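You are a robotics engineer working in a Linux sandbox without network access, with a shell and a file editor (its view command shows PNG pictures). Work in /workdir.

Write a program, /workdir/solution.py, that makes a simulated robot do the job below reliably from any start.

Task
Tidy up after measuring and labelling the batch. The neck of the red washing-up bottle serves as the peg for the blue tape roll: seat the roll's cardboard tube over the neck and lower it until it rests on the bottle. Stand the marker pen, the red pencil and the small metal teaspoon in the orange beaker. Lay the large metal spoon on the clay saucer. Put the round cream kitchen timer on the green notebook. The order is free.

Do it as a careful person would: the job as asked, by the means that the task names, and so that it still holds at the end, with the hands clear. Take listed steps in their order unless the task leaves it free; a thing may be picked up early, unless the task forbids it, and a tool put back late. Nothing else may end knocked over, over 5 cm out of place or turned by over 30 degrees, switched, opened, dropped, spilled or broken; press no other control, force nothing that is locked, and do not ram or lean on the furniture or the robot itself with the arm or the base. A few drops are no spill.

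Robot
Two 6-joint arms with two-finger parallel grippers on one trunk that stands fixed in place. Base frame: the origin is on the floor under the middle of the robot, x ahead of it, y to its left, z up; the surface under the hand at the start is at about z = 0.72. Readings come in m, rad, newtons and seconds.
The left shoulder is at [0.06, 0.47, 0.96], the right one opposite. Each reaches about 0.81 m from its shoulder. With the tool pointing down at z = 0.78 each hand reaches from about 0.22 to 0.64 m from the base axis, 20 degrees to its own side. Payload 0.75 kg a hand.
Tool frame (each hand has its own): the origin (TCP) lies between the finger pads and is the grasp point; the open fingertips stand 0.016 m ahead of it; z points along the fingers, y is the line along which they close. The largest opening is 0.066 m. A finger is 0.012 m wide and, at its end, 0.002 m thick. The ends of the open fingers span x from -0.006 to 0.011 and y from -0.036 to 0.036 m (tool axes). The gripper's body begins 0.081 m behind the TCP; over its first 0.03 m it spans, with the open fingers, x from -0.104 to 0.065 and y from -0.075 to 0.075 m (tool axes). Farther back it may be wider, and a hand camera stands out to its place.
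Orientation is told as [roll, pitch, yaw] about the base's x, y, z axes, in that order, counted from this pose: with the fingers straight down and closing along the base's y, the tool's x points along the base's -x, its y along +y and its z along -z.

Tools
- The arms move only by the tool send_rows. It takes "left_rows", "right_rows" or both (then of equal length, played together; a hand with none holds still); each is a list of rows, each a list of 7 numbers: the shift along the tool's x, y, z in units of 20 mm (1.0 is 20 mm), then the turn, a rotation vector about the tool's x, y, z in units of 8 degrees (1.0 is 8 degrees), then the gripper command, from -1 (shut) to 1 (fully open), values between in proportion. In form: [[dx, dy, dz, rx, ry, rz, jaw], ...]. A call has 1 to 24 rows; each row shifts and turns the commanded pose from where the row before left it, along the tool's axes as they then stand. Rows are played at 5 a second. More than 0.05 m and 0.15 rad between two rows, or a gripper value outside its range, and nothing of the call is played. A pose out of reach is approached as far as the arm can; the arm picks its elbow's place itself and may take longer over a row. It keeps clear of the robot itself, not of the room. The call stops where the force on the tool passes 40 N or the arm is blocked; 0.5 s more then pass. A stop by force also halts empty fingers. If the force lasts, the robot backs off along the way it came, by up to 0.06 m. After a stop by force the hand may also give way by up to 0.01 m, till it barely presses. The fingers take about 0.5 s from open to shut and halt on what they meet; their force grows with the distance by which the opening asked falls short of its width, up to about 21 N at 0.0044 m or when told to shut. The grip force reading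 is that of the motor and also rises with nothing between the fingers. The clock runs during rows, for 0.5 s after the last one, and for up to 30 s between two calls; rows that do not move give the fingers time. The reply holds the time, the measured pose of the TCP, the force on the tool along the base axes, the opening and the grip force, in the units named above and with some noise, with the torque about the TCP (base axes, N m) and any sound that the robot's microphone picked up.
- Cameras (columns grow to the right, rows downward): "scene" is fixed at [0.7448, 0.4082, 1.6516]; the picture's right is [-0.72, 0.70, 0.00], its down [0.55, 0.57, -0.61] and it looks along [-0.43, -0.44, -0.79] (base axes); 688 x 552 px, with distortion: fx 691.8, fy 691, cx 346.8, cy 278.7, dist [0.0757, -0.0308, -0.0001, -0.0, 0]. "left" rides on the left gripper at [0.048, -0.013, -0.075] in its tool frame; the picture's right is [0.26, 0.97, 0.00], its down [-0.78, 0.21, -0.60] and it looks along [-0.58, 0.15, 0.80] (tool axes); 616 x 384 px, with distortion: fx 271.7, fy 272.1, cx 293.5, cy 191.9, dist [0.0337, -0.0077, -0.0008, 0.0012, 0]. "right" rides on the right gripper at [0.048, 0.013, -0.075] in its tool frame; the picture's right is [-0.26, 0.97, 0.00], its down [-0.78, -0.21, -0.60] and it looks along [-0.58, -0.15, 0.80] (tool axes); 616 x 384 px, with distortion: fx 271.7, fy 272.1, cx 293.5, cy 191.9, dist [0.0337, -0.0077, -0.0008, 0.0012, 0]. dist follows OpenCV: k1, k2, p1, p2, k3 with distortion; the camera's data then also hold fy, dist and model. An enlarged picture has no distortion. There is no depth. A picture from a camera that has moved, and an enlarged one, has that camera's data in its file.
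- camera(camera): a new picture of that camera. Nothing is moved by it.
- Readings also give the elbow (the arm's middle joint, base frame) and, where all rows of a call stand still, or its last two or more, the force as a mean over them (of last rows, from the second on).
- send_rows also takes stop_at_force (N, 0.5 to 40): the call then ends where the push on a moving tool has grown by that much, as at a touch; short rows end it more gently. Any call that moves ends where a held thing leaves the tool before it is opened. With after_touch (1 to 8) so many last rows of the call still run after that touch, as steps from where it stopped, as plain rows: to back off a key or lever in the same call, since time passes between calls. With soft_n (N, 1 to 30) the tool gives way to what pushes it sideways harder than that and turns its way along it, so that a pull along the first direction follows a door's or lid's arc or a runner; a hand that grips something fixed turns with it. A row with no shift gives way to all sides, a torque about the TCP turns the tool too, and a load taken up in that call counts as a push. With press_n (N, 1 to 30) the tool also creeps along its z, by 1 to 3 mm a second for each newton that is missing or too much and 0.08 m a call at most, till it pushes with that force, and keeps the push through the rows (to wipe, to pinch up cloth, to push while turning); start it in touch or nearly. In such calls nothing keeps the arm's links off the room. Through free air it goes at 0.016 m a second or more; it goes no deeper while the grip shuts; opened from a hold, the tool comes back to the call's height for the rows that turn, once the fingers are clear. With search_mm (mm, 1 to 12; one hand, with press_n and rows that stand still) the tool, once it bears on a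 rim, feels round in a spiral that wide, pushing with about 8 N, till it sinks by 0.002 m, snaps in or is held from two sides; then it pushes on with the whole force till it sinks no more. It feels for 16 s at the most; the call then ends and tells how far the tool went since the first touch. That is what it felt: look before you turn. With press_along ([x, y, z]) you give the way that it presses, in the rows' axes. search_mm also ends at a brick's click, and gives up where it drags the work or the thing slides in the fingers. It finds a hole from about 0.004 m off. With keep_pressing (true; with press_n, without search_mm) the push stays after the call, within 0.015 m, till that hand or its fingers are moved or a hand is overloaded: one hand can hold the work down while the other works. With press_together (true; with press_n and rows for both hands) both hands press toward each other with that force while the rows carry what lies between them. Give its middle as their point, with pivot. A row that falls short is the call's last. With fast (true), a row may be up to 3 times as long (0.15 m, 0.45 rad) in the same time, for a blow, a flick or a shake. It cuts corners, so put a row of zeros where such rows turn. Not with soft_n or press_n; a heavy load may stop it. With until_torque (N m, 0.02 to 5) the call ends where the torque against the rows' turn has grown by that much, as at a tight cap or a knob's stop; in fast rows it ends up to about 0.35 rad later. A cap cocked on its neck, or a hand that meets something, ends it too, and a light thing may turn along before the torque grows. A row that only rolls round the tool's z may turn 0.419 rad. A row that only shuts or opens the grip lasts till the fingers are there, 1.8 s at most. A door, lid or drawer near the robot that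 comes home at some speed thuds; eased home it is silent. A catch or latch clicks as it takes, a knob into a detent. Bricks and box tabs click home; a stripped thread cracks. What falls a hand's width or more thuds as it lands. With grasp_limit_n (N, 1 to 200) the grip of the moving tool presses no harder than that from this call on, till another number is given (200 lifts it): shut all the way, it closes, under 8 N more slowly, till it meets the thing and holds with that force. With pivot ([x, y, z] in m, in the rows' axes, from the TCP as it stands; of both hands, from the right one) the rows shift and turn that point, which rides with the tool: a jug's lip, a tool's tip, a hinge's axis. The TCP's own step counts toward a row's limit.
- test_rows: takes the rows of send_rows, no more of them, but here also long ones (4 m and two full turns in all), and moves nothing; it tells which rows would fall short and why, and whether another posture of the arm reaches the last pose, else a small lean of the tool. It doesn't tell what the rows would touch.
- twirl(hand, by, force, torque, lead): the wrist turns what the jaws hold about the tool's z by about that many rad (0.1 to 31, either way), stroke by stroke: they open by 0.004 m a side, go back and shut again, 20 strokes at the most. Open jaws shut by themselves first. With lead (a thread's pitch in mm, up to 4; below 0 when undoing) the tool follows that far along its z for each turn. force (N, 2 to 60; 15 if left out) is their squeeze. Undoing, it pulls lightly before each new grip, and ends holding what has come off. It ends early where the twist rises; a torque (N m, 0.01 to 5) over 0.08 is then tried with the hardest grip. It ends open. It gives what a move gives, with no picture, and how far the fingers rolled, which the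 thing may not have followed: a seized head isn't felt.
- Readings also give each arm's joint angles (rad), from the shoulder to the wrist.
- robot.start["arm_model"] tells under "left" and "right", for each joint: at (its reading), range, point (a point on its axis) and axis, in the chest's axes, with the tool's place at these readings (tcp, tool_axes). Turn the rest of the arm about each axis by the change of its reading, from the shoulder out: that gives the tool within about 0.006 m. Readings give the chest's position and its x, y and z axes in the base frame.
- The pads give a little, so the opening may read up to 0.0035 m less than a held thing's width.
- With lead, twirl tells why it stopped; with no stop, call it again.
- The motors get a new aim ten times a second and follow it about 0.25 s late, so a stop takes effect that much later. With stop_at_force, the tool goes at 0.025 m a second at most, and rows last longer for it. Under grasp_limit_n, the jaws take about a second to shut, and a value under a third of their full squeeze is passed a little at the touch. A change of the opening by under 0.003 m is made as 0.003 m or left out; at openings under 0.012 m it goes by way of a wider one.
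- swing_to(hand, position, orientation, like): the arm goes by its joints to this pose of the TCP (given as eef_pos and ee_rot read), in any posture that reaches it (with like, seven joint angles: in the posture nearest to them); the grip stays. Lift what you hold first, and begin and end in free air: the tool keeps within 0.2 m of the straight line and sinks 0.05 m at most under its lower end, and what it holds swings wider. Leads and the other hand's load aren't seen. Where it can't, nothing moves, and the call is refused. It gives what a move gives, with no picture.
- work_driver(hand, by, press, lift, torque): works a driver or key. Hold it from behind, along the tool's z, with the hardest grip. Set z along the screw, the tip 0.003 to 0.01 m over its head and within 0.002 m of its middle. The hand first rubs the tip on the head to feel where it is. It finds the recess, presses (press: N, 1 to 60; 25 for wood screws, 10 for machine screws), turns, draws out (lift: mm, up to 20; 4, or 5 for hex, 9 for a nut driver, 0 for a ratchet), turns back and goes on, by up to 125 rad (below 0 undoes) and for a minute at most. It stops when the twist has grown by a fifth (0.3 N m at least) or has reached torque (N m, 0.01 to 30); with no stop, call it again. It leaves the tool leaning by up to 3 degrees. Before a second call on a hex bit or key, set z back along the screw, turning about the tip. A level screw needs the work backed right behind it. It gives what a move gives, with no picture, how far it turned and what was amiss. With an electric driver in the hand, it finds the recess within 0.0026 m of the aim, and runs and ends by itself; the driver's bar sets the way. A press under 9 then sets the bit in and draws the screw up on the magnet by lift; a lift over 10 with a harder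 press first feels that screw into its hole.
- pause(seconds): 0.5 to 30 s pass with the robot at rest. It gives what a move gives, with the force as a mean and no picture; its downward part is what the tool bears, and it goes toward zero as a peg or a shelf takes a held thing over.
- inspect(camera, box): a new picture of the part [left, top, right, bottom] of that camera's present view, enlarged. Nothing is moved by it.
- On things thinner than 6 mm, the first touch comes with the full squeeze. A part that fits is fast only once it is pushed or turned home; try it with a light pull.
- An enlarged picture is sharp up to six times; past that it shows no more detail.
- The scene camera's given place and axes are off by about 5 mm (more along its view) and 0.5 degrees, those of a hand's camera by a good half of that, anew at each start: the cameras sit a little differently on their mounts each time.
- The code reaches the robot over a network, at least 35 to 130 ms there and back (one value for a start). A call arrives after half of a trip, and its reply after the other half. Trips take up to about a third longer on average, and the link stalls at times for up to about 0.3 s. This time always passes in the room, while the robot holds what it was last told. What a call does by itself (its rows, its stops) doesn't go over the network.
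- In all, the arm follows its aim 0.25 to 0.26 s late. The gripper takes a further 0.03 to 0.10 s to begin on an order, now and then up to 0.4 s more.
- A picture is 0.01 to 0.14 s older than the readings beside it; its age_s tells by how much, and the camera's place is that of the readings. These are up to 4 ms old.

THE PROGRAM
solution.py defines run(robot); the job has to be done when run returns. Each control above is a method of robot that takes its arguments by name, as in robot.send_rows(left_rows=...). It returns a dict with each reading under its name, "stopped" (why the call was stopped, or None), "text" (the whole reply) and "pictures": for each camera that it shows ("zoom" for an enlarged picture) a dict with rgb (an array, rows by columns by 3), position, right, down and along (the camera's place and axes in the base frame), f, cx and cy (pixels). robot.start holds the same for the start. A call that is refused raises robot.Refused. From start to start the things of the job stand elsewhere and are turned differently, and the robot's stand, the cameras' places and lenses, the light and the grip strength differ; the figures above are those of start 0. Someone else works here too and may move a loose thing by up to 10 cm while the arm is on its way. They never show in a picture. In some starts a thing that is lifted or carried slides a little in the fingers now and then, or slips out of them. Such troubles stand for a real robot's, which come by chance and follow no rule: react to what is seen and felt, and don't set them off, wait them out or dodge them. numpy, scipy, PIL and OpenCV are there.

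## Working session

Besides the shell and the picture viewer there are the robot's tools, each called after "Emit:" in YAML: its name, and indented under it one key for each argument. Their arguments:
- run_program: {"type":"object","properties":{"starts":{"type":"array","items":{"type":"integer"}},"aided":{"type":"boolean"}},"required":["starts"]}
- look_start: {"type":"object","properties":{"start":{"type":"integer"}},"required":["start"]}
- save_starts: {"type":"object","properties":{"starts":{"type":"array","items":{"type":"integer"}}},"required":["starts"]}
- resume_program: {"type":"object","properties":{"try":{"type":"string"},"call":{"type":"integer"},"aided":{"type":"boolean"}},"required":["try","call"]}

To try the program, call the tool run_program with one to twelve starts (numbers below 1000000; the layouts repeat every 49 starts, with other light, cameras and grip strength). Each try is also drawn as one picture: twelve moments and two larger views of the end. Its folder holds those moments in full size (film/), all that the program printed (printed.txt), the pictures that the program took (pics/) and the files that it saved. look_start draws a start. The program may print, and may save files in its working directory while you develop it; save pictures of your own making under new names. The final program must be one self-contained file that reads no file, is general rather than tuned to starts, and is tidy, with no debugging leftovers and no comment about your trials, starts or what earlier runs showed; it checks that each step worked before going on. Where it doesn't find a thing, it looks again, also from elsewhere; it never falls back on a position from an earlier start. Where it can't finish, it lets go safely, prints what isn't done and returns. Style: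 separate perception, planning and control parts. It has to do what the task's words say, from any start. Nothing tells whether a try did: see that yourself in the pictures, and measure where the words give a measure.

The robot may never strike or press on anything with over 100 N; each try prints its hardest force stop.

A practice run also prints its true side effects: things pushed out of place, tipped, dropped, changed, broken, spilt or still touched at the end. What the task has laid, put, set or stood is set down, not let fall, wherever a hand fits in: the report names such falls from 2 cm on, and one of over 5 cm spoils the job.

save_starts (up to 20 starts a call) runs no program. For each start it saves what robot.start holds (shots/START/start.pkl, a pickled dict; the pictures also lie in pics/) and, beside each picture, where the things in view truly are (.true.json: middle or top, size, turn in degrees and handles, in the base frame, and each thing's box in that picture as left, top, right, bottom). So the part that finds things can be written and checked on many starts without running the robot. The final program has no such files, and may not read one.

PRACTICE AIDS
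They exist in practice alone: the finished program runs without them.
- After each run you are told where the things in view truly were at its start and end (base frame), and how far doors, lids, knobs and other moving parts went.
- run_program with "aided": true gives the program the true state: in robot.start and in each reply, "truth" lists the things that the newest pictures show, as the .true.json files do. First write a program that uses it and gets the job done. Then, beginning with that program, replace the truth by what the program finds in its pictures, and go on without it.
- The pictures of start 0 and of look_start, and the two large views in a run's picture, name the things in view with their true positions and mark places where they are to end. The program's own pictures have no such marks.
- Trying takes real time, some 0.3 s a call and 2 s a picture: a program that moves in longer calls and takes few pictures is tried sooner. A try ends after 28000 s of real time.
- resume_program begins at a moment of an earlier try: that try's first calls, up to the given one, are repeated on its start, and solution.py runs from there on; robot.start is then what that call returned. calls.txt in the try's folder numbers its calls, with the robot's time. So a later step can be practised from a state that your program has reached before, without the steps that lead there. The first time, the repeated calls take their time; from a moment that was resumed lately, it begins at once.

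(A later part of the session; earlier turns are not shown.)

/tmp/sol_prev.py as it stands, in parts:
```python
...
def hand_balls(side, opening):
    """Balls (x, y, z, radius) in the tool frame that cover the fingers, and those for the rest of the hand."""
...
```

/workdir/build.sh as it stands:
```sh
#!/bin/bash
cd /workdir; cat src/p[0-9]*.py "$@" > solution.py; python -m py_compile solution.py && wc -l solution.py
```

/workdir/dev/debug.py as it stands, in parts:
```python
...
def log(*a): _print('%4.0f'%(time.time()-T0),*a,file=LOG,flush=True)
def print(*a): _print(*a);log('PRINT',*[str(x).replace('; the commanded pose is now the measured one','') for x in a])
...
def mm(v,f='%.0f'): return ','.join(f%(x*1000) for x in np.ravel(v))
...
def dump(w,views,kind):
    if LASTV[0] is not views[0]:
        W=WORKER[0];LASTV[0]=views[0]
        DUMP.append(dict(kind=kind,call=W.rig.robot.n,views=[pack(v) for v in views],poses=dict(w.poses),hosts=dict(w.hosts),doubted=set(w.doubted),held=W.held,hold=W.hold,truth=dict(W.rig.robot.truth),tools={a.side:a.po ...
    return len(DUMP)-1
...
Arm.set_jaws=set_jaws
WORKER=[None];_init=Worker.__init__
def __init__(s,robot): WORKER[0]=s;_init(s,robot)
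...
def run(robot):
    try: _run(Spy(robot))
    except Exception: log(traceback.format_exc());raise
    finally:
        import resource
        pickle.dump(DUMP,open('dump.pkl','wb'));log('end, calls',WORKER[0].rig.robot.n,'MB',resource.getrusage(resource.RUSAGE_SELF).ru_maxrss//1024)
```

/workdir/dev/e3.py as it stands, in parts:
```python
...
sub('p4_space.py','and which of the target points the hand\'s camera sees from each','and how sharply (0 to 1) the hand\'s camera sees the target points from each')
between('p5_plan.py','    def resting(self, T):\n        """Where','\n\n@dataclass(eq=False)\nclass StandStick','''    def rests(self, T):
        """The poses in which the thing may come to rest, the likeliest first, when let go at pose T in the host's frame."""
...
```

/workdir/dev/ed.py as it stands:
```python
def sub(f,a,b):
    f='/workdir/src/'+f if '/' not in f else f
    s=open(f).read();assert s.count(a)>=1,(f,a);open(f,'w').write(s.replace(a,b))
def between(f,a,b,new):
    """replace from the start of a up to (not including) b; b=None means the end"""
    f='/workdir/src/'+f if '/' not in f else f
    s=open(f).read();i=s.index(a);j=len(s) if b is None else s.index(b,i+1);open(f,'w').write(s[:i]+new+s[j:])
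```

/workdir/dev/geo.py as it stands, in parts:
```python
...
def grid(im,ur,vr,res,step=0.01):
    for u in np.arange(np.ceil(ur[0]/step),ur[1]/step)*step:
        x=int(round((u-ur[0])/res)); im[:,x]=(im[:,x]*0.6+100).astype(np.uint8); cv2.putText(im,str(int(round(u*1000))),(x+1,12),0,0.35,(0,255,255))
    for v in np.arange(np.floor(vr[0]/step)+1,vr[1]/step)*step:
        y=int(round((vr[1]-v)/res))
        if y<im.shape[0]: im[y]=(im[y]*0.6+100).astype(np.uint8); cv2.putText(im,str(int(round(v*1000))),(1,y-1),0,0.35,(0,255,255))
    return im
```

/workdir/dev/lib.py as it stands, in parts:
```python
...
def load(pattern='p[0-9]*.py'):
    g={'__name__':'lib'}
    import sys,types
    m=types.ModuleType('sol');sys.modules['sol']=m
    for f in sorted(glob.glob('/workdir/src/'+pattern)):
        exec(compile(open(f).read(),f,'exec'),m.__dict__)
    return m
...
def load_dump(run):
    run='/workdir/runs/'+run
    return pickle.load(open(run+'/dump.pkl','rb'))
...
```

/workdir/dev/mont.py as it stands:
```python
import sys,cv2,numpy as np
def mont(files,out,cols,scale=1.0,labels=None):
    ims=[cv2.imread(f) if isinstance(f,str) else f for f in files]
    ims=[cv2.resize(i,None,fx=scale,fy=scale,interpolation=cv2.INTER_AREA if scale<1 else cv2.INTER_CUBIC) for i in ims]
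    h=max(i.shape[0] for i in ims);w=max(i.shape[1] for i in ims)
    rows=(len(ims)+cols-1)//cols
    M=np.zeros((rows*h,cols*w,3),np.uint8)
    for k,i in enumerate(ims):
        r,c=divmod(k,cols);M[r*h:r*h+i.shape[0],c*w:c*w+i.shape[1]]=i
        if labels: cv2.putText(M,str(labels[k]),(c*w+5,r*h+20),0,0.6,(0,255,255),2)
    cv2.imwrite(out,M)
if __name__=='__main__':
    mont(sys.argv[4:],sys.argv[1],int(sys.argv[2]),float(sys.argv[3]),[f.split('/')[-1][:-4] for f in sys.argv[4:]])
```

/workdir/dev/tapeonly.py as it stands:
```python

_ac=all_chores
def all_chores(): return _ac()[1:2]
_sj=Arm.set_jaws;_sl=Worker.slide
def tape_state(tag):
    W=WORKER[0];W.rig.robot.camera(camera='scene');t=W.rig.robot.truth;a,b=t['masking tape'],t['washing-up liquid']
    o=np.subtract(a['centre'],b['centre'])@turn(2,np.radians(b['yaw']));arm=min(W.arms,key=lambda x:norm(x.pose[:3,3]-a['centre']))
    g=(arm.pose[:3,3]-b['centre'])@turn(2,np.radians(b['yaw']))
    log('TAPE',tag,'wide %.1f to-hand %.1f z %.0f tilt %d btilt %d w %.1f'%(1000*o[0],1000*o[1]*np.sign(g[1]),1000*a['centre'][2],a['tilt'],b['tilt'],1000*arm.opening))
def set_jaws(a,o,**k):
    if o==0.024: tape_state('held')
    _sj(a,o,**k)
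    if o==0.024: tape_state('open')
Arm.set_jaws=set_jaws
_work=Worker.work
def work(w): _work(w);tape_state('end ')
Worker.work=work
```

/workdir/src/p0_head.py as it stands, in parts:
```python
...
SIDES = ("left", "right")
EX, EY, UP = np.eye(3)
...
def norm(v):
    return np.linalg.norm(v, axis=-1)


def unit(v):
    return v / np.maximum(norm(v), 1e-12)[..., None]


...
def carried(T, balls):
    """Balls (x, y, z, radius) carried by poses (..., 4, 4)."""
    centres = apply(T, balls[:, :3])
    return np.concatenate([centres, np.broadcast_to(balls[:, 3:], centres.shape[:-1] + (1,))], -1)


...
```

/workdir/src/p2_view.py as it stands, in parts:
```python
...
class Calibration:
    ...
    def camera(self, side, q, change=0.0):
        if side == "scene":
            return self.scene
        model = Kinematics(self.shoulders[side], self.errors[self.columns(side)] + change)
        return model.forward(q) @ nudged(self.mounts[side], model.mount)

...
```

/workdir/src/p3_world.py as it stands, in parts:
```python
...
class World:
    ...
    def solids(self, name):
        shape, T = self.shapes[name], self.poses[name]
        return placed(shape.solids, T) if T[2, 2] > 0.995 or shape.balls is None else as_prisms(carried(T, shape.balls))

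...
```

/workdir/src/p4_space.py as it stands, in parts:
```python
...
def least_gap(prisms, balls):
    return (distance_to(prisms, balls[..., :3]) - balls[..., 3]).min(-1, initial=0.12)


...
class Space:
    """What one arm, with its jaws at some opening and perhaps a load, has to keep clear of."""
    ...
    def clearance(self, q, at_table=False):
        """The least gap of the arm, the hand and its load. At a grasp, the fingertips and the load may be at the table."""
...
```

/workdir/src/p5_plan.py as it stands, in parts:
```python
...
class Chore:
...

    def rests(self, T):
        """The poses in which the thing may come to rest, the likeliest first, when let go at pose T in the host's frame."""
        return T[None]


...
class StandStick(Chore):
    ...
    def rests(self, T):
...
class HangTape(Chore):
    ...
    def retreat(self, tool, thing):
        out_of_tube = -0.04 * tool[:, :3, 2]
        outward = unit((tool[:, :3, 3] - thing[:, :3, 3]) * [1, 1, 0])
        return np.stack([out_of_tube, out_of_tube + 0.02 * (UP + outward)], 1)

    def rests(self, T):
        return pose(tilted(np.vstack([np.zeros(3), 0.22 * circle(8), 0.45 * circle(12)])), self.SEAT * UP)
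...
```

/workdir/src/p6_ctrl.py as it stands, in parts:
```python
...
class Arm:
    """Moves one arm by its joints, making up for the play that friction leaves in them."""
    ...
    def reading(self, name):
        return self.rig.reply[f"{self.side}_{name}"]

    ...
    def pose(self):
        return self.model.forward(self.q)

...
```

```bash
cd /workdir/runs && for s in 22 57 5 2 62 3; do echo "== $s"; grep -E "TAPE|PLAN|confirm|PRINT|in hand|track bottle|take" 039_start$s/log.txt | cut -c1-150; done
```

```text
== 22
 191 PLAN tape  left 1.1 [0.17 0.03 0.3 ]
 218    take call 87 w 17.4 true 420,55,60 yaw 170.0 tilt 0 
 231   #4 in hand 0.93 resid -2,-1,-1 tilt-1 -> shift -1,-1,-1 swing 0 resid 0,-2,-2 tilt-1
 231   #4 track bottle here 0.54/0.4 other 0.61 by 1 at 541,-44,0 yaw 89 moved 0.5  
 246 TAPE held wide 0.1 to-hand -1.0 z 862 tilt 0 btilt 0 w 17.4
 248 TAPE open wide 0.0 to-hand -0.0 z 861 tilt 2 btilt 0 w 24.4
 265   #6 confirm tape 0 tilt 2 0.79 at 541,-44,128 yaw 89 moved 0.6  
 266 TAPE end  wide 0.0 to-hand -0.0 z 861 tilt 2 btilt 0 w 65.9
== 57
  26    retake left moved -0,0,-1
 104    retake right moved 0,-0,-0
 201 PLAN tape  left 1.0 [0.14 0.97 0.99]
 228 PRINT the left arm was stopped: stopped in row 7 (left hand): the held thing left the tool
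 229 TAPE held wide -2.0 to-hand 104.0 z 732 tilt 0 btilt 0 w 0.0
 231 TAPE open wide -2.0 to-hand 104.0 z 732 tilt 0 btilt 0 w 24.0
 233    retake left moved -1,1,-1
 272 PLAN tape  left 1.0 [0.15 0.99 0.28]
 297    take call 136 w 18.1 true 390,183,53 yaw -179.0 tilt 1 
 308   #8 in hand 0.96 resid -4,-1,-1 tilt+0 -> shift 2,3,-1 swing 0 resid -0,-0,0 tilt+0
 323 TAPE held wide -2.0 to-hand -1.0 z 865 tilt 1 btilt 0 w 18.1
 325 TAPE open wide -1.0 to-hand -0.0 z 859 tilt 4 btilt 0 w 24.0
 340   #10 confirm tape 0 tilt 7 0.76 at 499,181,128 yaw 86 moved 8.8  true 498,181,138 yaw -170.0 tilt 7
 341 TAPE end  wide -2.0 to-hand 2.0 z 858 tilt 7 btilt 0 w 66.0
== 5
  32    retake left moved -0,-0,-1
  94    retake right moved 0,0,-0
 185 PLAN tape  left 1.4 [0.57 0.01 0.6 ]
 210    take call 75 w 18.0 true 386,157,52 yaw -160.0 tilt 2 
 220   #4 in hand 0.97 resid 0,-3,-0 tilt+3 -> shift -1,-1,1 swing -2 resid -0,-1,-1 tilt+1
 237 TAPE held wide -0.6 to-hand 0.8 z 864 tilt 2 btilt 0 w 17.6
 239 TAPE open wide -1.4 to-hand 0.1 z 859 tilt 5 btilt 0 w 23.8
 265   #6 confirm tape  tilt 14 0.92 at 659,96,128 yaw 141 moved 9.0  true 662,97,138 yaw 142.0 tilt 14
 266 TAPE end  wide -2.5 to-hand -1.6 z 858 tilt 14 btilt 0 w 65.9
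== 2
  26    retake left moved -0,1,-1
  92    retake right moved -0,0,-0
 185 PLAN tape  left 1.2 [0.33 0.02 0.62]
 214    take call 89 w 19.0 true 355,119,47 yaw -122.0 tilt 4 
 227   #4 in hand 0.98 resid 5,-5,-3 tilt+10 -> shift -3,-1,7 swing -8 resid 0,-2,-1 tilt+2
 234   #5 in hand 0.96 resid -0,-1,-1 tilt+1
 248 TAPE held wide -0.0 to-hand 1.4 z 866 tilt 0 btilt 0 w 18.4
 251 TAPE open wide -0.0 to-hand 1.4 z 861 tilt 0 btilt 0 w 24.5
 273   #7 confirm tape 0 tilt 8 0.80 at 572,42,128 yaw 134 moved 7.3  true 569,44,138 yaw -91.0 tilt 8
 274 TAPE end  wide 2.7 to-hand 1.7 z 858 tilt 8 btilt 0 w 66.0
== 62
  32    retake left moved -0,-0,-0
 178 PLAN tape  left 1.1 [0.13 0.02 0.66]
 203    take call 77 w 18.3 true 366,106,52 yaw -88.0 tilt 1 
 216   #4 in hand 0.95 resid -2,-2,0 tilt-1 -> shift -0,-2,-1 swing 0 resid 0,-1,-0 tilt-1
 233 TAPE held wide 0.0 to-hand 0.0 z 865 tilt 1 btilt 0 w 18.3
 236 TAPE open wide 0.0 to-hand 0.0 z 861 tilt 0 btilt 0 w 24.6
 254   #6 confirm tape  tilt 11 0.86 at 562,25,128 yaw 98 moved 7.5  true 561,24,139 yaw -17.0 tilt 11
 255 TAPE end  wide 1.2 to-hand 3.8 z 859 tilt 11 btilt 0 w 65.9
== 3
  23    retake left moved -0,-0,-1
 150 PLAN tape  left 1.1 [0.13 0.94 0.88]
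 177    take call 70 w 17.3 true 364,109,51 yaw -90.0 tilt 2 
 187   #4 in hand 0.95 resid -1,-1,-2 tilt+0 -> shift 1,3,-0 swing 1 resid 1,-4,-1 tilt+1
 187   #4 track bottle at 563,86,0 yaw 44 moved 2.4  
 204 TAPE held wide 2.2 to-hand 0.5 z 867 tilt 2 btilt 0 w 17.3
 206 TAPE open wide 1.6 to-hand 1.3 z 860 tilt 5 btilt 0 w 24.3
 222   #6 confirm tape  tilt 10 0.81 at 563,87,128 yaw 45 moved 8.8  true 562,88,139 yaw -117.0 tilt 10
 224 TAPE end  wide 2.5 to-hand 3.3 z 859 tilt 10 btilt 0 w 66.0
```

```bash
cd /workdir/runs && for s in 5 2 62; do grep set_down 039_start$s/log.txt; tail -n 32 039_start$s/calls.txt | grep -v inspect | tr '\n' ';'; echo; done; ls 039_start5/film; cd ../dev; python - <<'E'
from lib import *
for s in (5,2):
  for i,e in enumerate(load_dump('039_start%d'%s)):
    t=e['truth'].get('washing-up liquid');print(s,i,e['kind'],e['call'],t and (t['centre'],t['yaw']))
E
```

```text
 247    set_down call 95 w  true 667,98,139 yaw 143.0 tilt 14 thought 661,96,140
81 175.5 s send_rows;82 176.5 s send_rows;83 179.3 s send_rows;84 180.4 s send_rows;85 181.2 s send_rows;86 181.3 s camera;88 183.6 s send_rows;89 184.4 s send_rows;90 184.5 s camera;91 185.7 s send_rows;92 185.8 s camera;93 189.2 s send_rows;94 190.2 s send_rows;95 191.7 s send_rows;96 192.9 s send_rows;97 194.3 s send_rows;98 196.2 s send_rows;99 198.0 s send_rows;100 200.0 s send_rows;101 201.4 s send_rows;102 203.1 s send_rows;103 204.3 s send_rows;112 206.0 s camera;
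 257    set_down call 112 w  true 569,44,138 yaw -91.0 tilt 8 thought 573,44,140
99 185.2 s send_rows;100 187.6 s send_rows;101 188.5 s send_rows;102 189.3 s send_rows;103 189.3 s camera;105 191.8 s send_rows;106 192.6 s send_rows;107 192.6 s camera;108 194.6 s send_rows;109 194.7 s camera;110 197.7 s send_rows;111 198.6 s send_rows;112 200.1 s send_rows;113 201.2 s send_rows;114 202.6 s send_rows;115 204.3 s send_rows;116 205.9 s send_rows;117 207.9 s send_rows;118 209.2 s send_rows;119 210.8 s send_rows;120 212.8 s send_rows;129 214.0 s camera;
 241    set_down call 97 w  true 561,24,139 yaw -17.0 tilt 11 thought 563,23,140
77 162.8 s send_rows;78 165.1 s send_rows;79 168.1 s send_rows;80 170.3 s send_rows;81 170.4 s camera;83 172.5 s send_rows;84 173.3 s send_rows;85 176.1 s send_rows;86 177.2 s send_rows;87 178.0 s send_rows;88 178.1 s camera;90 181.2 s send_rows;91 182.1 s send_rows;92 182.2 s camera;93 183.8 s send_rows;94 184.0 s camera;95 187.0 s send_rows;96 188.1 s send_rows;97 189.8 s send_rows;98 195.2 s send_rows;99 197.6 s send_rows;108 199.5 s camera;
00_0s.png
01_19s.png
02_41s.png
03_55s.png
04_77s.png
05_90s.png
06_110s.png
07_129s.png
08_162s.png
09_181s.png
10_196s.png
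11_206s.png
5 0 find 10 ([0.666, 0.095, 0.832], -50.0)
5 1 track 61 ([0.666, 0.095, 0.832], -50.0)
5 2 track 65 ([0.666, 0.095, 0.832], -50.0)
5 3 track 69 ([0.666, 0.095, 0.832], -50.0)
5 4 hand 80 ([0.666, 0.095, 0.832], -50.0)
5 5 track 87 ([0.666, 0.095, 0.832], -50.0)
5 6 track 111 ([0.662, 0.094, 0.833], -58.0)
2 0 find 10 ([0.573, 0.044, 0.832], 133.0)
2 1 track 71 ([0.573, 0.044, 0.832], 133.0)
2 2 track 74 ([0.573, 0.044, 0.832], 133.0)
2 3 track 83 ([0.573, 0.044, 0.832], 133.0)
2 4 hand 95 ([0.573, 0.044, 0.832], 133.0)
2 5 hand 98 ([0.573, 0.044, 0.832], 133.0)
2 6 track 104 ([0.573, 0.044, 0.832], 133.0)
2 7 track 128 ([0.572, 0.043, 0.832], 129.0)
```

```bash
cd /workdir && cat >> dev/tapeonly.py <<'E'
_play=Arm.play
def play(a,aims,**k):
    _play(a,aims,**k);W=WORKER[0]
    if W.world.hosts.get('tape')=='bottle':
        W.rig.robot.camera(camera='scene');t=W.rig.robot.truth;p,b=t['masking tape'],t['washing-up liquid']
        f,h=hand_balls(a.side,a.opening);sol=W.world.solids('tape'),W.world.solids('bottle')
        log('   call',W.rig.robot.n-1,'rows',len(aims),'tape',mm(p['centre']),p['tilt'],'bottle',mm(b['centre'][:2]),b['yaw'],'tcp',mm(a.pose[:3,3]),'q',np.round(a.q,2),'gaps',*[mm([least_gap(s,carried(a.pose,x)) for x in (f,h)]) for s in sol],'F',a.reading('contact_force'))
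Arm.play=play
_route=Space.route
def route(s,a,b):
    r=_route(s,a,b)
    if WORKER[0].world.hosts.get('tape')=='bottle':
        c=np.vstack([a,r]);log('   ROUTE',[mm([s.clearance(np.linspace(x,y,40)).min()]) for x,y in zip(c,c[1:])]);pickle.dump((s.prisms,s.opening,c,WORKER[0].rig.calibration.errors),open('route.pkl','wb'))
    return r
Space.route=route
E
./build.sh dev/debug.py dev/tapeonly.py
```

```text
2229 solution.py
```

Emit:
run_program:
  starts: [5,2]
  aided: true

```text
start 5: the program ran to its end; ended at 209 s after 129 calls; force stops 0; side effects: none; picture: runs/040_start5/film.png
truly, at the start (base frame, m): kitchen timer middle [0.511, -0.165, 0.737], turned 36.0 degrees; notebook middle [0.358, -0.365, 0.726], turned -13.0 degrees; spoon middle [0.256, 0.264, 0.729], turned 101.0 degrees; plant saucer middle [0.401, 0.363, 0.734], turned 95.0 degrees; marker pen middle [0.426, 0.024, 0.729], turned -179.0 degrees; orange beaker middle [0.578, -0.016, 0.778], turned -177.0 degrees; pencil middle [0.261, -0.035, 0.724], turned -98.0 degrees; teaspoon middle [0.339, -0.096, 0.727], turned -94.0 degrees; masking tape middle [0.389, 0.153, 0.732], turned -159.0 degrees; washing-up liquid middle [0.666, 0.095, 0.832], turned -50.0 degrees; dial middle [0.511, -0.165, 0.768], turned to 0.0 degrees (shut 0.0, open 355.0)
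truly, at the end (base frame, m): kitchen timer middle [0.511, -0.165, 0.737], turned 36.0 degrees; notebook middle [0.358, -0.365, 0.726], turned -13.0 degrees; spoon middle [0.256, 0.264, 0.729], turned 101.0 degrees; plant saucer middle [0.401, 0.363, 0.734], turned 95.0 degrees; marker pen middle [0.426, 0.024, 0.729], turned -179.0 degrees; orange beaker middle [0.578, -0.016, 0.778], turned -177.0 degrees; pencil middle [0.261, -0.035, 0.724], turned -98.0 degrees; teaspoon middle [0.339, -0.096, 0.727], turned -94.0 degrees; masking tape middle [0.661, 0.098, 0.858], turned 146.0 degrees; washing-up liquid middle [0.662, 0.094, 0.833], turned -55.0 degrees
truly, parts that move: dial turns from 0 (shut) to 355 (open) degrees: 0 at the start, 0 to 0 on the way, 0 at the end

start 2: the program ran to its end; ended at 212 s after 141 calls; force stops 0; side effects: none; picture: runs/040_start2/film.png
truly, at the start (base frame, m): kitchen timer middle [0.453, -0.201, 0.737], turned -83.0 degrees; notebook middle [0.283, -0.271, 0.726], turned -84.0 degrees; spoon middle [0.212, 0.207, 0.729], turned 71.0 degrees; plant saucer middle [0.423, 0.303, 0.734], turned -5.0 degrees; marker pen middle [0.33, 0.01, 0.729], turned 0.0 degrees; orange beaker middle [0.5, -0.07, 0.778], turned -90.0 degrees; pencil middle [0.318, -0.03, 0.724], turned -178.0 degrees; teaspoon middle [0.358, -0.097, 0.727], turned -154.0 degrees; masking tape middle [0.358, 0.12, 0.732], turned -116.0 degrees; washing-up liquid middle [0.573, 0.044, 0.832], turned 133.0 degrees; dial middle [0.453, -0.201, 0.768], turned to 0.0 degrees (shut 0.0, open 355.0); white bottle cap middle [0.681, -0.257, 1.099], turned -46.0 degrees
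truly, at the end (base frame, m): kitchen timer middle [0.453, -0.201, 0.737], turned -83.0 degrees; notebook middle [0.283, -0.271, 0.726], turned -84.0 degrees; spoon middle [0.212, 0.207, 0.729], turned 71.0 degrees; plant saucer middle [0.423, 0.303, 0.734], turned -5.0 degrees; marker pen middle [0.33, 0.01, 0.729], turned 0.0 degrees; orange beaker middle [0.5, -0.07, 0.778], turned -90.0 degrees; pencil middle [0.318, -0.03, 0.724], turned -178.0 degrees; teaspoon middle [0.358, -0.097, 0.727], turned -154.0 degrees; masking tape middle [0.569, 0.048, 0.858], turned -96.0 degrees; washing-up liquid middle [0.57, 0.043, 0.833], turned 125.0 degrees
truly, parts that move: dial turns from 0 (shut) to 355 (open) degrees: 0 at the start, 0 to 0 on the way, 0 at the end
```

```bash
cd /workdir/runs && for s in 5 2; do echo "== $s"; grep -E "TAPE|call|ROUTE|confirm" 040_start$s/log.txt | cut -c1-220; done
```

```text
== 5
 191    shut call 74 w 19.4 tcp 406,109,26
 194    take call 75 w 18.0 true 387,155,51 yaw -159.0 tilt 2 
 229 TAPE held wide -2.2 to-hand -0.6 z 861 tilt 9 btilt 1 w 16.6
 231    call 96 rows 2 tape 664,96,858 10 bottle 666,94 -49.0 tcp 644,56,873 q [-0.7   0.92  1.02  0.85  0.33 -1.03] gaps -3,33 -2,38 F [-3.6, 2.3, 2.7]
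 232 TAPE open wide -2.8 to-hand 0.2 z 858 tilt 10 btilt 0 w 23.8
 237    call 99 rows 15 tape 643,100,860 17 bottle 648,96 -58.0 tcp 610,67,874 q [-0.72  0.8   1.24  1.    0.3  -1.21] gaps -11,59 13,71 F [16.2, -15.2, -3.3]
 240    call 101 rows 2 tape 661,99,858 15 bottle 662,95 -55.0 tcp 613,67,895 q [-0.72  0.77  1.23  1.01  0.32 -1.21] gaps 7,71 15,75 F [1.9, -0.8, -6.8]
 242    call 103 rows 4 tape 662,98,858 15 bottle 663,94 -55.0 tcp 604,47,912 q [-0.76  0.77  1.17  0.89  0.37 -1.11] gaps 25,80 39,80 F [1.2, 1.1, -8.3]
 242    set_down call 104 w  true 662,98,138 yaw 146.0 tilt 15 thought 661,96,140
 242    ROUTE ['25', '75', '75', '75', '75', '75', '62']
 244    call 105 rows 3 tape 661,98,858 15 bottle 662,94 -55.0 tcp 574,58,980 q [-0.78  0.59  1.26  0.73  0.48 -0.94] gaps 95,80 71,80 F [13.9, -15.2, -3.1]
 246    call 107 rows 4 tape 661,98,858 15 bottle 662,94 -55.0 tcp 592,131,1043 q [-0.69  0.43  1.33  0.74  0.52 -0.94] gaps 109,80 100,80 F [15.0, -13.2, -0.2]
 249    call 109 rows 6 tape 661,98,858 15 bottle 662,94 -55.0 tcp 591,277,1073 q [-0.49  0.23  1.46  0.6   0.71 -0.75] gaps 109,80 109,80 F [12.0, -8.2, 0.0]
 251    call 111 rows 6 tape 661,98,858 15 bottle 662,94 -55.0 tcp 528,400,1095 q [-0.31  0.03  1.56  0.45  1.01 -0.65] gaps 109,80 109,80 F [15.1, -5.7, 3.8]
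 257    call 113 rows 7 tape 661,98,858 15 bottle 662,94 -55.0 tcp 389,458,1111 q [-0.22 -0.38  1.86  0.31  1.21 -0.31] gaps 109,80 109,80 F [10.8, -3.2, 5.6]
 259    call 115 rows 4 tape 661,98,858 15 bottle 662,94 -55.0 tcp 307,472,1109 q [-0.13 -0.61  2.    0.17  1.35 -0.19] gaps 109,80 109,80 F [8.7, -2.4, 5.4]
 262    call 117 rows 5 tape 661,98,858 15 bottle 662,94 -55.0 tcp 193,469,1074 q [-0.01 -0.9   2.21 -0.    1.6  -0.  ] gaps 109,80 109,80 F [6.2, -2.4, 5.8]
 263    call 119 rows 2 tape 661,98,858 15 bottle 662,94 -55.0 tcp 193,468,1074 q [-0.01 -0.9   2.21 -0.    1.6  -0.  ] gaps 109,80 109,80 F [6.9, 2.9, 5.3]
 269   #6 confirm tape  tilt 15 0.91 at 658,97,128 yaw 141 moved 9.2  true 661,98,138 yaw 146.0 tilt 15
 271 TAPE end  wide -3.9 to-hand -1.5 z 858 tilt 15 btilt 0 w 65.9
 271 end, calls 129 MB 386
== 2
 197    shut call 86 w 21.3 tcp 317,96,25
 200    take call 87 w 19.0 true 357,118,47 yaw -123.0 tilt 9 
 236 TAPE held wide 0.8 to-hand -2.1 z 867 tilt 7 btilt 0 w 19.0
 239    call 108 rows 2 tape 572,47,858 10 bottle 573,44 133.0 tcp 551,7,884 q [-0.84  0.8   1.2   0.89  0.45 -1.1 ] gaps -1,47 1,42 F [1.2, 0.0, 0.4]
 239 TAPE open wide 2.9 to-hand -1.3 z 858 tilt 10 btilt 0 w 24.0
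 243    call 111 rows 11 tape 555,55,860 19 bottle 558,49 125.0 tcp 522,23,884 q [-0.87  0.7   1.37  0.98  0.44 -1.21] gaps -4,69 12,73 F [14.0, -16.7, -6.2]
 245    call 113 rows 2 tape 560,45,859 16 bottle 562,41 125.0 tcp 522,17,906 q [-0.87  0.67  1.35  0.97  0.44 -1.2 ] gaps 18,80 19,78 F [1.3, -0.2, -7.1]
 248    call 115 rows 4 tape 567,43,859 15 bottle 568,40 125.0 tcp 511,2,920 q [-0.91  0.67  1.3   0.87  0.51 -1.11] gaps 32,80 39,80 F [1.4, 0.7, -9.6]
 248    set_down call 116 w  true 567,43,139 yaw -96.0 tilt 15 thought 574,43,140
 248    ROUTE ['32', '67', '75', '75', '75', '75', '71']
 250    call 117 rows 3 tape 570,47,859 17 bottle 570,42 125.0 tcp 483,15,966 q [-0.94  0.52  1.39  0.79  0.57 -1.04] gaps 81,80 66,80 F [11.9, -15.7, -3.4]
 253    call 119 rows 4 tape 571,53,859 19 bottle 572,47 125.0 tcp 515,92,1039 q [-0.82  0.34  1.45  0.73  0.64 -0.96] gaps 109,80 96,80 F [13.2, -14.9, -0.3]
 258    call 121 rows 6 tape 565,48,859 17 bottle 567,43 125.0 tcp 539,239,1072 q [-0.59  0.16  1.55  0.59  0.8  -0.75] gaps 109,80 109,80 F [14.7, -10.4, 1.7]
 261    call 123 rows 6 tape 570,49,858 17 bottle 570,44 125.0 tcp 490,365,1092 q [-0.41 -0.04  1.64  0.44  1.1  -0.66] gaps 109,80 109,80 F [14.6, -6.7, 4.4]
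 265    call 125 rows 6 tape 569,48,858 17 bottle 570,44 125.0 tcp 375,446,1111 q [-0.26 -0.42  1.9   0.3   1.25 -0.32] gaps 109,80 109,80 F [11.0, -4.4, 4.8]
 267    call 127 rows 4 tape 569,48,858 17 bottle 570,43 125.0 tcp 303,467,1110 q [-0.17 -0.63  2.02  0.18  1.38 -0.2 ] gaps 109,80 109,80 F [9.2, -3.4, 5.8]
 269    call 129 rows 5 tape 569,48,858 17 bottle 570,43 125.0 tcp 199,474,1078 q [-0.01 -0.9   2.21  0.    1.6  -0.01] gaps 109,80 109,80 F [7.4, -1.4, 7.8]
 271    call 131 rows 2 tape 569,48,858 17 bottle 570,43 125.0 tcp 199,475,1078 q [ 0.01 -0.9   2.21 -0.    1.6   0.  ] gaps 109,80 109,80 F [0.5, 0.4, -1.7]
 277   #7 confirm tape  tilt 17 0.83 at 570,46,128 yaw 133 moved 10.0  true 569,48,138 yaw -96.0 tilt 17
 278 TAPE end  wide 4.7 to-hand -2.0 z 858 tilt 17 btilt 0 w 66.0
 278 end, calls 141 MB 397
```

```bash
cd /workdir/dev && python - <<'E'
from ed import *
between('p5_plan.py','        out_of_tube = -0.04','    def rests(self, T):\n        return pose(tilted','''        outward = unit((tool[:, :3, 3] - thing[:, :3, 3]) * [1, 1, 0])
        return np.stack([UP * 0.03 + 0 * outward, UP * 0.045 + 0.03 * outward], 1)

''')
s=open('debug.py').read()
s=s.replace("WORKER=[None];","""LAGS=[];_pl=Arm.play
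def play(a,aims,**k):
    q,aim=a.q,a.aim
    try: _pl(a,aims,**k)
    finally: LAGS.append(dict(side=a.side,q0=q,aim0=aim,aims=aims,q=a.q,held=WORKER[0].held,stopped=a.rig.reply['stopped'],call=a.rig.robot.n,F=a.reading('contact_force'),w=a.opening,adrift=a.adrift))
Arm.play=play
WORKER=[None];""").replace("        pickle.dump(DUMP,","        pickle.dump(LAGS,open('lags.pkl','wb'));pickle.dump(DUMP,")
open('debug.py','w').write(s)
s=open('tapeonly.py').read()
s=s[:s.index('_route=')].replace("if W.world.hosts.get('tape')=='bottle':","if W.world.hosts.get('tape')=='bottle' and norm(a.pose[:3,3]-W.world.poses['tape'][:3,3])<0.13:").replace("def all_chores(): return _ac()[1:2]","def all_chores(): return _ac()[:2]")
open('tapeonly.py','w').write(s)
E
cd .. && ./build.sh dev/debug.py dev/tapeonly.py
```

```text
2227 solution.py
```

Emit:
run_program:
  starts: [5,2,57,62,3]
  aided: true

```text
start 5: the program ran to its end; ended at 275 s after 173 calls; force stops 0; side effects: none; picture: runs/041_start5/film.png
truly, at the start (base frame, m): kitchen timer middle [0.511, -0.165, 0.737], turned 36.0 degrees; notebook middle [0.358, -0.365, 0.726], turned -13.0 degrees; spoon middle [0.256, 0.264, 0.729], turned 101.0 degrees; plant saucer middle [0.401, 0.363, 0.734], turned 95.0 degrees; marker pen middle [0.426, 0.024, 0.729], turned -179.0 degrees; orange beaker middle [0.578, -0.016, 0.778], turned -177.0 degrees; pencil middle [0.261, -0.035, 0.724], turned -98.0 degrees; teaspoon middle [0.339, -0.096, 0.727], turned -94.0 degrees; masking tape middle [0.389, 0.153, 0.732], turned -159.0 degrees; washing-up liquid middle [0.666, 0.095, 0.832], turned -50.0 degrees; dial middle [0.511, -0.165, 0.768], turned to 0.0 degrees (shut 0.0, open 355.0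)
truly, at the end (base frame, m): kitchen timer middle [0.361, -0.357, 0.75], turned -38.0 degrees; notebook middle [0.358, -0.365, 0.726], turned -13.0 degrees; spoon middle [0.256, 0.264, 0.729], turned 101.0 degrees; plant saucer middle [0.401, 0.363, 0.734], turned 95.0 degrees; marker pen middle [0.426, 0.024, 0.729], turned -179.0 degrees; orange beaker middle [0.578, -0.016, 0.778], turned -177.0 degrees; pencil middle [0.261, -0.035, 0.724], turned -98.0 degrees; teaspoon middle [0.339, -0.096, 0.727], turned -94.0 degrees; masking tape middle [0.665, 0.093, 0.86], turned -42.0 degrees; washing-up liquid middle [0.666, 0.095, 0.832], turned -50.0 degrees; dial middle [0.361, -0.357, 0.781], turned to 0.0 degrees (shut 0.0, open 355.0)
truly, parts that move: dial turns from 0 (shut) to 355 (open) degrees: 0 at the start, 0 to 0 on the way, 0 at the end

start 2: the program ran to its end; ended at 262 s after 170 calls; force stops 0; side effects: none; picture: runs/041_start2/film.png
truly, at the start (base frame, m): kitchen timer middle [0.453, -0.201, 0.737], turned -83.0 degrees; notebook middle [0.283, -0.271, 0.726], turned -84.0 degrees; spoon middle [0.212, 0.207, 0.729], turned 71.0 degrees; plant saucer middle [0.423, 0.303, 0.734], turned -5.0 degrees; marker pen middle [0.33, 0.01, 0.729], turned 0.0 degrees; orange beaker middle [0.5, -0.07, 0.778], turned -90.0 degrees; pencil middle [0.318, -0.03, 0.724], turned -178.0 degrees; teaspoon middle [0.358, -0.097, 0.727], turned -154.0 degrees; masking tape middle [0.358, 0.12, 0.732], turned -116.0 degrees; washing-up liquid middle [0.573, 0.044, 0.832], turned 133.0 degrees; dial middle [0.453, -0.201, 0.768], turned to 0.0 degrees (shut 0.0, open 355.0); white bottle cap middle [0.681, -0.257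, 1.099], turned -46.0 degrees
truly, at the end (base frame, m): kitchen timer middle [0.285, -0.276, 0.75], turned -26.0 degrees; notebook middle [0.283, -0.271, 0.726], turned -84.0 degrees; spoon middle [0.212, 0.207, 0.729], turned 71.0 degrees; plant saucer middle [0.423, 0.303, 0.734], turned -5.0 degrees; marker pen middle [0.33, 0.01, 0.729], turned 0.0 degrees; orange beaker middle [0.5, -0.07, 0.778], turned -90.0 degrees; pencil middle [0.318, -0.03, 0.724], turned -178.0 degrees; teaspoon middle [0.358, -0.097, 0.727], turned -154.0 degrees; masking tape middle [0.572, 0.045, 0.859], turned -68.0 degrees; washing-up liquid middle [0.574, 0.044, 0.832], turned 132.0 degrees; dial middle [0.285, -0.276, 0.781], turned to 0.0 degrees (shut 0.0, open 355.0)
truly, parts that move: dial turns from 0 (shut) to 355 (open) degrees: 0 at the start, 0 to 0 on the way, 0 at the end

start 57: the program ran to its end; ended at 268 s after 166 calls; force stops 0; side effects: none; picture: runs/041_start57/film.png
truly, at the start (base frame, m): kitchen timer middle [0.472, -0.186, 0.737], turned -175.0 degrees; notebook middle [0.345, -0.325, 0.726], turned -88.0 degrees; spoon middle [0.26, 0.18, 0.729], turned -90.0 degrees; plant saucer middle [0.376, 0.35, 0.734], turned 89.0 degrees; marker pen middle [0.367, 0.074, 0.729], turned -10.0 degrees; orange beaker middle [0.552, 0.028, 0.778], turned -1.0 degrees; pencil middle [0.372, -0.073, 0.724], turned 93.0 degrees; teaspoon middle [0.474, -0.092, 0.727], turned 155.0 degrees; masking tape middle [0.4, 0.173, 0.732], turned -179.0 degrees; washing-up liquid middle [0.5, 0.183, 0.832], turned 90.0 degrees; dial middle [0.472, -0.186, 0.768], turned to 0.0 degrees (shut 0.0, open 355.0)
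truly, at the end (base frame, m): kitchen timer middle [0.344, -0.325, 0.75], turned 128.0 degrees; notebook middle [0.345, -0.325, 0.726], turned -88.0 degrees; spoon middle [0.26, 0.18, 0.729], turned -90.0 degrees; plant saucer middle [0.376, 0.35, 0.734], turned 89.0 degrees; marker pen middle [0.367, 0.074, 0.729], turned -10.0 degrees; orange beaker middle [0.552, 0.028, 0.778], turned -1.0 degrees; pencil middle [0.372, -0.073, 0.724], turned 93.0 degrees; teaspoon middle [0.474, -0.092, 0.727], turned 155.0 degrees; masking tape middle [0.499, 0.181, 0.859], turned -162.0 degrees; washing-up liquid middle [0.5, 0.183, 0.832], turned 90.0 degrees; dial middle [0.344, -0.325, 0.781], turned to 0.0 degrees (shut 0.0, open 355.0)
truly, parts that move: dial turns from 0 (shut) to 355 (open) degrees: 0 at the start, 0 to 0 on the way, 0 at the end

start 62: the program ran to its end; ended at 257 s after 164 calls; force stops 0; side effects: none; picture: runs/041_start62/film.png
truly, at the start (base frame, m): kitchen timer middle [0.544, -0.348, 0.737], turned 122.0 degrees; notebook middle [0.303, -0.459, 0.726], turned -46.0 degrees; spoon middle [0.236, 0.01, 0.729], turned 77.0 degrees; plant saucer middle [0.498, 0.244, 0.734], turned -90.0 degrees; marker pen middle [0.354, -0.029, 0.729], turned -132.0 degrees; orange beaker middle [0.574, -0.105, 0.778], turned 163.0 degrees; pencil middle [0.38, -0.12, 0.724], turned 0.0 degrees; teaspoon middle [0.41, -0.193, 0.727], turned -141.0 degrees; masking tape middle [0.37, 0.1, 0.732], turned -90.0 degrees; washing-up liquid middle [0.565, 0.024, 0.832], turned 108.0 degrees
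truly, at the end (base frame, m): kitchen timer middle [0.306, -0.456, 0.75], turned 43.0 degrees; notebook middle [0.303, -0.459, 0.726], turned -46.0 degrees; spoon middle [0.236, 0.01, 0.729], turned 77.0 degrees; plant saucer middle [0.498, 0.244, 0.734], turned -90.0 degrees; marker pen middle [0.354, -0.029, 0.729], turned -132.0 degrees; orange beaker middle [0.574, -0.105, 0.778], turned 163.0 degrees; pencil middle [0.38, -0.12, 0.724], turned 0.0 degrees; teaspoon middle [0.41, -0.193, 0.727], turned -141.0 degrees; masking tape middle [0.564, 0.023, 0.861], turned -18.0 degrees; washing-up liquid middle [0.565, 0.024, 0.832], turned 108.0 degrees; dial middle [0.306, -0.456, 0.781], turned to 0.0 degrees (shut 0.0, open 355.0)
truly, parts that move: dial turns from 0 (shut) to 355 (open) degrees: 0 at the start, 0 to 0 on the way, 0 at the end

start 3: the program ran to its end; ended at 325 s after 187 calls; force stops 0; side effects: none; picture: runs/041_start3/film.png
truly, at the start (base frame, m): kitchen timer middle [0.512, -0.241, 0.737], turned -168.0 degrees; notebook middle [0.342, -0.315, 0.726], turned 95.0 degrees; spoon middle [0.248, 0.056, 0.729], turned 88.0 degrees; plant saucer middle [0.42, 0.24, 0.734], turned -90.0 degrees; marker pen middle [0.357, 0.002, 0.729], turned 6.0 degrees; orange beaker middle [0.618, -0.088, 0.778], turned 99.0 degrees; pencil middle [0.34, -0.092, 0.724], turned -15.0 degrees; teaspoon middle [0.38, -0.2, 0.727], turned 0.0 degrees; masking tape middle [0.37, 0.1, 0.732], turned -90.0 degrees; washing-up liquid middle [0.566, 0.087, 0.832], turned -141.0 degrees; dial middle [0.512, -0.241, 0.768], turned to 0.0 degrees (shut 0.0, open 355.0); white bottle cap middle [0.731, -0.307, 1.099], turned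 -46.0 degrees; big vinegar bottle middle [0.731, -0.307, 0.913], turned -46.0 degrees
truly, at the end (base frame, m): kitchen timer middle [0.345, -0.31, 0.75], turned -104.0 degrees; notebook middle [0.342, -0.315, 0.726], turned 95.0 degrees; spoon middle [0.248, 0.056, 0.729], turned 88.0 degrees; plant saucer middle [0.42, 0.24, 0.734], turned -90.0 degrees; marker pen middle [0.357, 0.002, 0.729], turned 6.0 degrees; orange beaker middle [0.618, -0.088, 0.778], turned 99.0 degrees; pencil middle [0.34, -0.092, 0.724], turned -15.0 degrees; teaspoon middle [0.38, -0.2, 0.727], turned 0.0 degrees; masking tape middle [0.565, 0.081, 0.858], turned -124.0 degrees; washing-up liquid middle [0.565, 0.088, 0.832], turned -142.0 degrees; dial middle [0.345, -0.31, 0.781], turned to 0.0 degrees (shut 0.0, open 355.0)
truly, parts that move: dial turns from 0 (shut) to 355 (open) degrees: 0 at the start, 0 to 0 on the way, 0 at the end
```

```bash
cd /workdir/runs && for s in 5 2 57 62 3; do echo "== $s"; grep -E "TAPE|rows|confirm tape|PRINT" 041_start$s/log.txt | cut -c1-170; done
```

```text
== 5
 368 TAPE held wide 0.2 to-hand 2.8 z 862 tilt 1 btilt 0 w 17.6
 370    call 147 rows 2 tape 665,93,860 5 bottle 666,95 -50.0 tcp 639,56,875 q [-0.66  0.89  1.03  0.42  0.29 -0.53] gaps 0,37 -1,34 F [-4.3, 3.0, 1.9]
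 371 TAPE open wide 0.9 to-hand 2.1 z 860 tilt 5 btilt 0 w 23.8
 373    call 150 rows 4 tape 665,93,860 5 bottle 666,95 -50.0 tcp 637,58,887 q [-0.66  0.87  1.02  0.37  0.34 -0.47] gaps 1,50 2,39 F [3.7, -1.8, -8.0]
 375    call 152 rows 2 tape 665,93,860 5 bottle 666,95 -50.0 tcp 640,57,903 q [-0.66  0.86  1.01  0.35  0.35 -0.45] gaps 15,54 2,42 F [-0.6, -0.5, -7.7]
 377    call 154 rows 5 tape 665,93,860 5 bottle 666,95 -50.0 tcp 627,29,921 q [-0.72  0.87  0.92  0.41  0.44 -0.53] gaps 33,79 32,51 F [-15.4, 15.6, 1.0]
 392   #12 confirm tape 0 tilt 5 0.90 at 660,94,128 yaw 141 moved 2.3  
 394 TAPE end  wide 0.9 to-hand 2.1 z 860 tilt 5 btilt 0 w 65.9
== 2
 331 TAPE held wide 0.0 to-hand 0.0 z 866 tilt 5 btilt 0 w 18.2
 333    call 144 rows 2 tape 572,45,859 7 bottle 574,44 132.0 tcp 555,3,881 q [-0.85  0.81  1.21  1.07  0.42 -1.28] gaps 0,39 -1,37 F [0.9, 0.5, 1.0]
 334 TAPE open wide 2.1 to-hand 0.8 z 859 tilt 7 btilt 0 w 24.1
 336    call 147 rows 5 tape 572,45,859 7 bottle 574,44 132.0 tcp 553,5,883 q [-0.85  0.8   1.19  0.94  0.45 -1.14] gaps -1,45 0,39 F [0.2, 1.0, -7.9]
 338    call 149 rows 2 tape 572,45,859 7 bottle 574,44 132.0 tcp 554,3,904 q [-0.85  0.77  1.19  0.91  0.45 -1.11] gaps 16,53 3,45 F [2.5, -2.8, -7.6]
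 340    call 151 rows 5 tape 572,45,859 7 bottle 574,44 132.0 tcp 540,-25,917 q [-0.9   0.8   1.08  0.83  0.53 -1.05] gaps 30,74 32,52 F [-14.4, 20.0, 2.0]
 360   #11 confirm tape 0 tilt 7 0.79 at 574,42,128 yaw 132 moved 7.1  true 572,45,139 yaw -68.0 tilt 7
 362 TAPE end  wide 2.1 to-hand -0.8 z 859 tilt 7 btilt 0 w 66.0
== 57
 309 TAPE held wide -2.0 to-hand -1.0 z 862 tilt 3 btilt 0 w 16.8
 311    call 148 rows 2 tape 501,182,860 4 bottle 500,183 90.0 tcp 458,200,876 q [-0.87  0.77  1.26  0.77  1.57 -2.22] gaps 0,34 -1,34 F [0.4, -1.1, 4.3]
 312 TAPE open wide -1.0 to-hand -1.0 z 860 tilt 4 btilt 0 w 23.8
 315    call 151 rows 4 tape 499,181,860 7 bottle 499,183 90.0 tcp 457,202,894 q [-0.88  0.74  1.25  0.78  1.61 -2.18] gaps 7,42 3,39 F [-1.3, 1.8, -8.0]
 317    call 153 rows 2 tape 499,181,859 7 bottle 500,183 90.0 tcp 459,201,906 q [-0.88  0.72  1.24  0.78  1.61 -2.17] gaps 18,48 2,44 F [-0.8, 3.0, -8.4]
 320    call 155 rows 8 tape 499,181,859 7 bottle 500,183 90.0 tcp 433,215,916 q [-0.9   0.62  1.4   0.76  1.6  -2.22] gaps 28,65 29,48 F [13.1, -15.4, -3.5]
 332   #11 confirm tape 0 tilt 7 0.74 at 495,181,128 yaw 85 moved 9.0  true 499,181,139 yaw -162.0 tilt 7
 333 TAPE end  wide -2.0 to-hand 1.0 z 859 tilt 7 btilt 0 w 65.8
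== 62
 314 TAPE held wide -1.9 to-hand 0.6 z 866 tilt 2 btilt 0 w 20.3
 317    call 140 rows 2 tape 564,23,861 1 bottle 565,24 108.0 tcp 526,-4,879 q [-0.73  0.75  1.32 -1.08  0.28  1.25] gaps 1,37 1,35 F [1.7, -2.4, -0.1]
 318 TAPE open wide -0.6 to-hand 1.3 z 861 tilt 1 btilt 0 w 24.2
 320    call 143 rows 6 tape 564,23,861 1 bottle 565,24 108.0 tcp 524,-1,885 q [-0.73  0.74  1.31 -0.85  0.32  1.02] gaps 3,45 2,38 F [0.1, 0.2, -8.8]
 322    call 145 rows 2 tape 564,23,861 1 bottle 565,24 108.0 tcp 525,-4,904 q [-0.73  0.71  1.3  -0.86  0.32  1.03] gaps 17,52 3,43 F [3.7, -3.5, -7.0]
 324    call 147 rows 5 tape 564,23,861 1 bottle 565,24 108.0 tcp 503,-20,917 q [-0.78  0.68  1.33 -0.74  0.29  0.88] gaps 30,72 29,47 F [16.3, -12.4, -7.8]
 338   #11 confirm tape 0 tilt 1 0.84 at 562,22,128 yaw 99 moved 1.0  
 339 TAPE end  wide -0.6 to-hand 1.3 z 861 tilt 1 btilt 0 w 65.9
== 3
 295 TAPE held wide 1.3 to-hand -1.6 z 862 tilt 2 btilt 0 w 17.7
 298    call 126 rows 2 tape 565,84,859 8 bottle 566,87 -141.0 tcp 546,127,876 q [-0.87  0.81  1.2   1.    1.1  -1.82] gaps 1,30 -1,34 F [0.1, 0.8, 2.7]
 299 TAPE open wide 2.7 to-hand -1.7 z 859 tilt 8 btilt 0 w 23.6
 301    call 129 rows 4 tape 561,90,863 17 bottle 564,92 -141.0 tcp 543,130,887 q [-0.87  0.79  1.2   0.97  1.13 -1.76] gaps -1,37 5,38 F [2.8, -3.2, -9.2]
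 304    call 131 rows 2 tape 565,80,858 18 bottle 566,88 -142.0 tcp 547,124,906 q [-0.87  0.77  1.17  0.97  1.14 -1.75] gaps 18,44 0,44 F [-1.1, 2.6, -7.8]
 307    call 133 rows 9 tape 565,81,858 19 bottle 565,88 -142.0 tcp 535,154,913 q [-0.85  0.66  1.35  1.    1.1  -1.79] gaps 25,58 29,45 F [13.8, -17.2, -4.5]
 319   #11 confirm tape  tilt 19 0.14 at 564,85,128 yaw 49 moved 0.0 DOUBT true 565,81,138 yaw -124.0 tilt 19
 413   #12 confirm tape  tilt 19 0.59 at 563,85,128 yaw 46 moved 17.1  true 565,81,138 yaw -124.0 tilt 19
 415 TAPE end  wide 4.3 to-hand -5.5 z 858 tilt 19 btilt 0 w 66.0
```

```bash
cd /workdir/dev && cat > t57.py <<'E'
from lib import *
import sys
import matplotlib;matplotlib.use('Agg');import matplotlib.pyplot as P
runs=sorted(glob.glob('/workdir/runs/%s/lags.pkl'%sys.argv[1]));j=int(sys.argv[2])
fig,ax=P.subplots(2,len(runs),figsize=(3.3*len(runs),7),sharex=True,sharey=True)
for k,f in enumerate(runs):
    for e in pickle.load(open(f,'rb')):
        A=np.vstack([e['aim0'],e['aims']]);d=e['q'][j]-e['q0'][j]
        if abs(d)<0.004 or e['stopped']: continue
        q=e['q'];reach=0.62*np.sin(q[1]+0.2)+0.38*np.sin(q[1]+q[2])
        ax[SIDES.index(e['side']),k].plot(reach,(q-A[-1])[j],('^' if d>0 else 'v'),color=('r' if abs(d)<0.06 else 'm') if d<0 else ('b' if abs(d)<0.06 else 'c'),mfc='k' if e['held'] else 'none',ms=5)
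    ax[0,k].set_title(f.split('/')[-2])
r=np.linspace(-0.1,1,30)
for a in ax.ravel():
    a.grid()
    if j==1: a.plot(r,0.01+0.026*r*r,'k',r,-0.009+0*r,'k')
P.tight_layout();P.savefig('m.png',dpi=90)
E
python t57.py '041*' 1
```

```text
Traceback (most recent call last):
  File "/workdir/dev/t57.py", line 3, in <module>
    import matplotlib;matplotlib.use('Agg');import matplotlib.pyplot as P
    ^^^^^^^^^^^^^^^^^
ModuleNotFoundError: No module named 'matplotlib'
```

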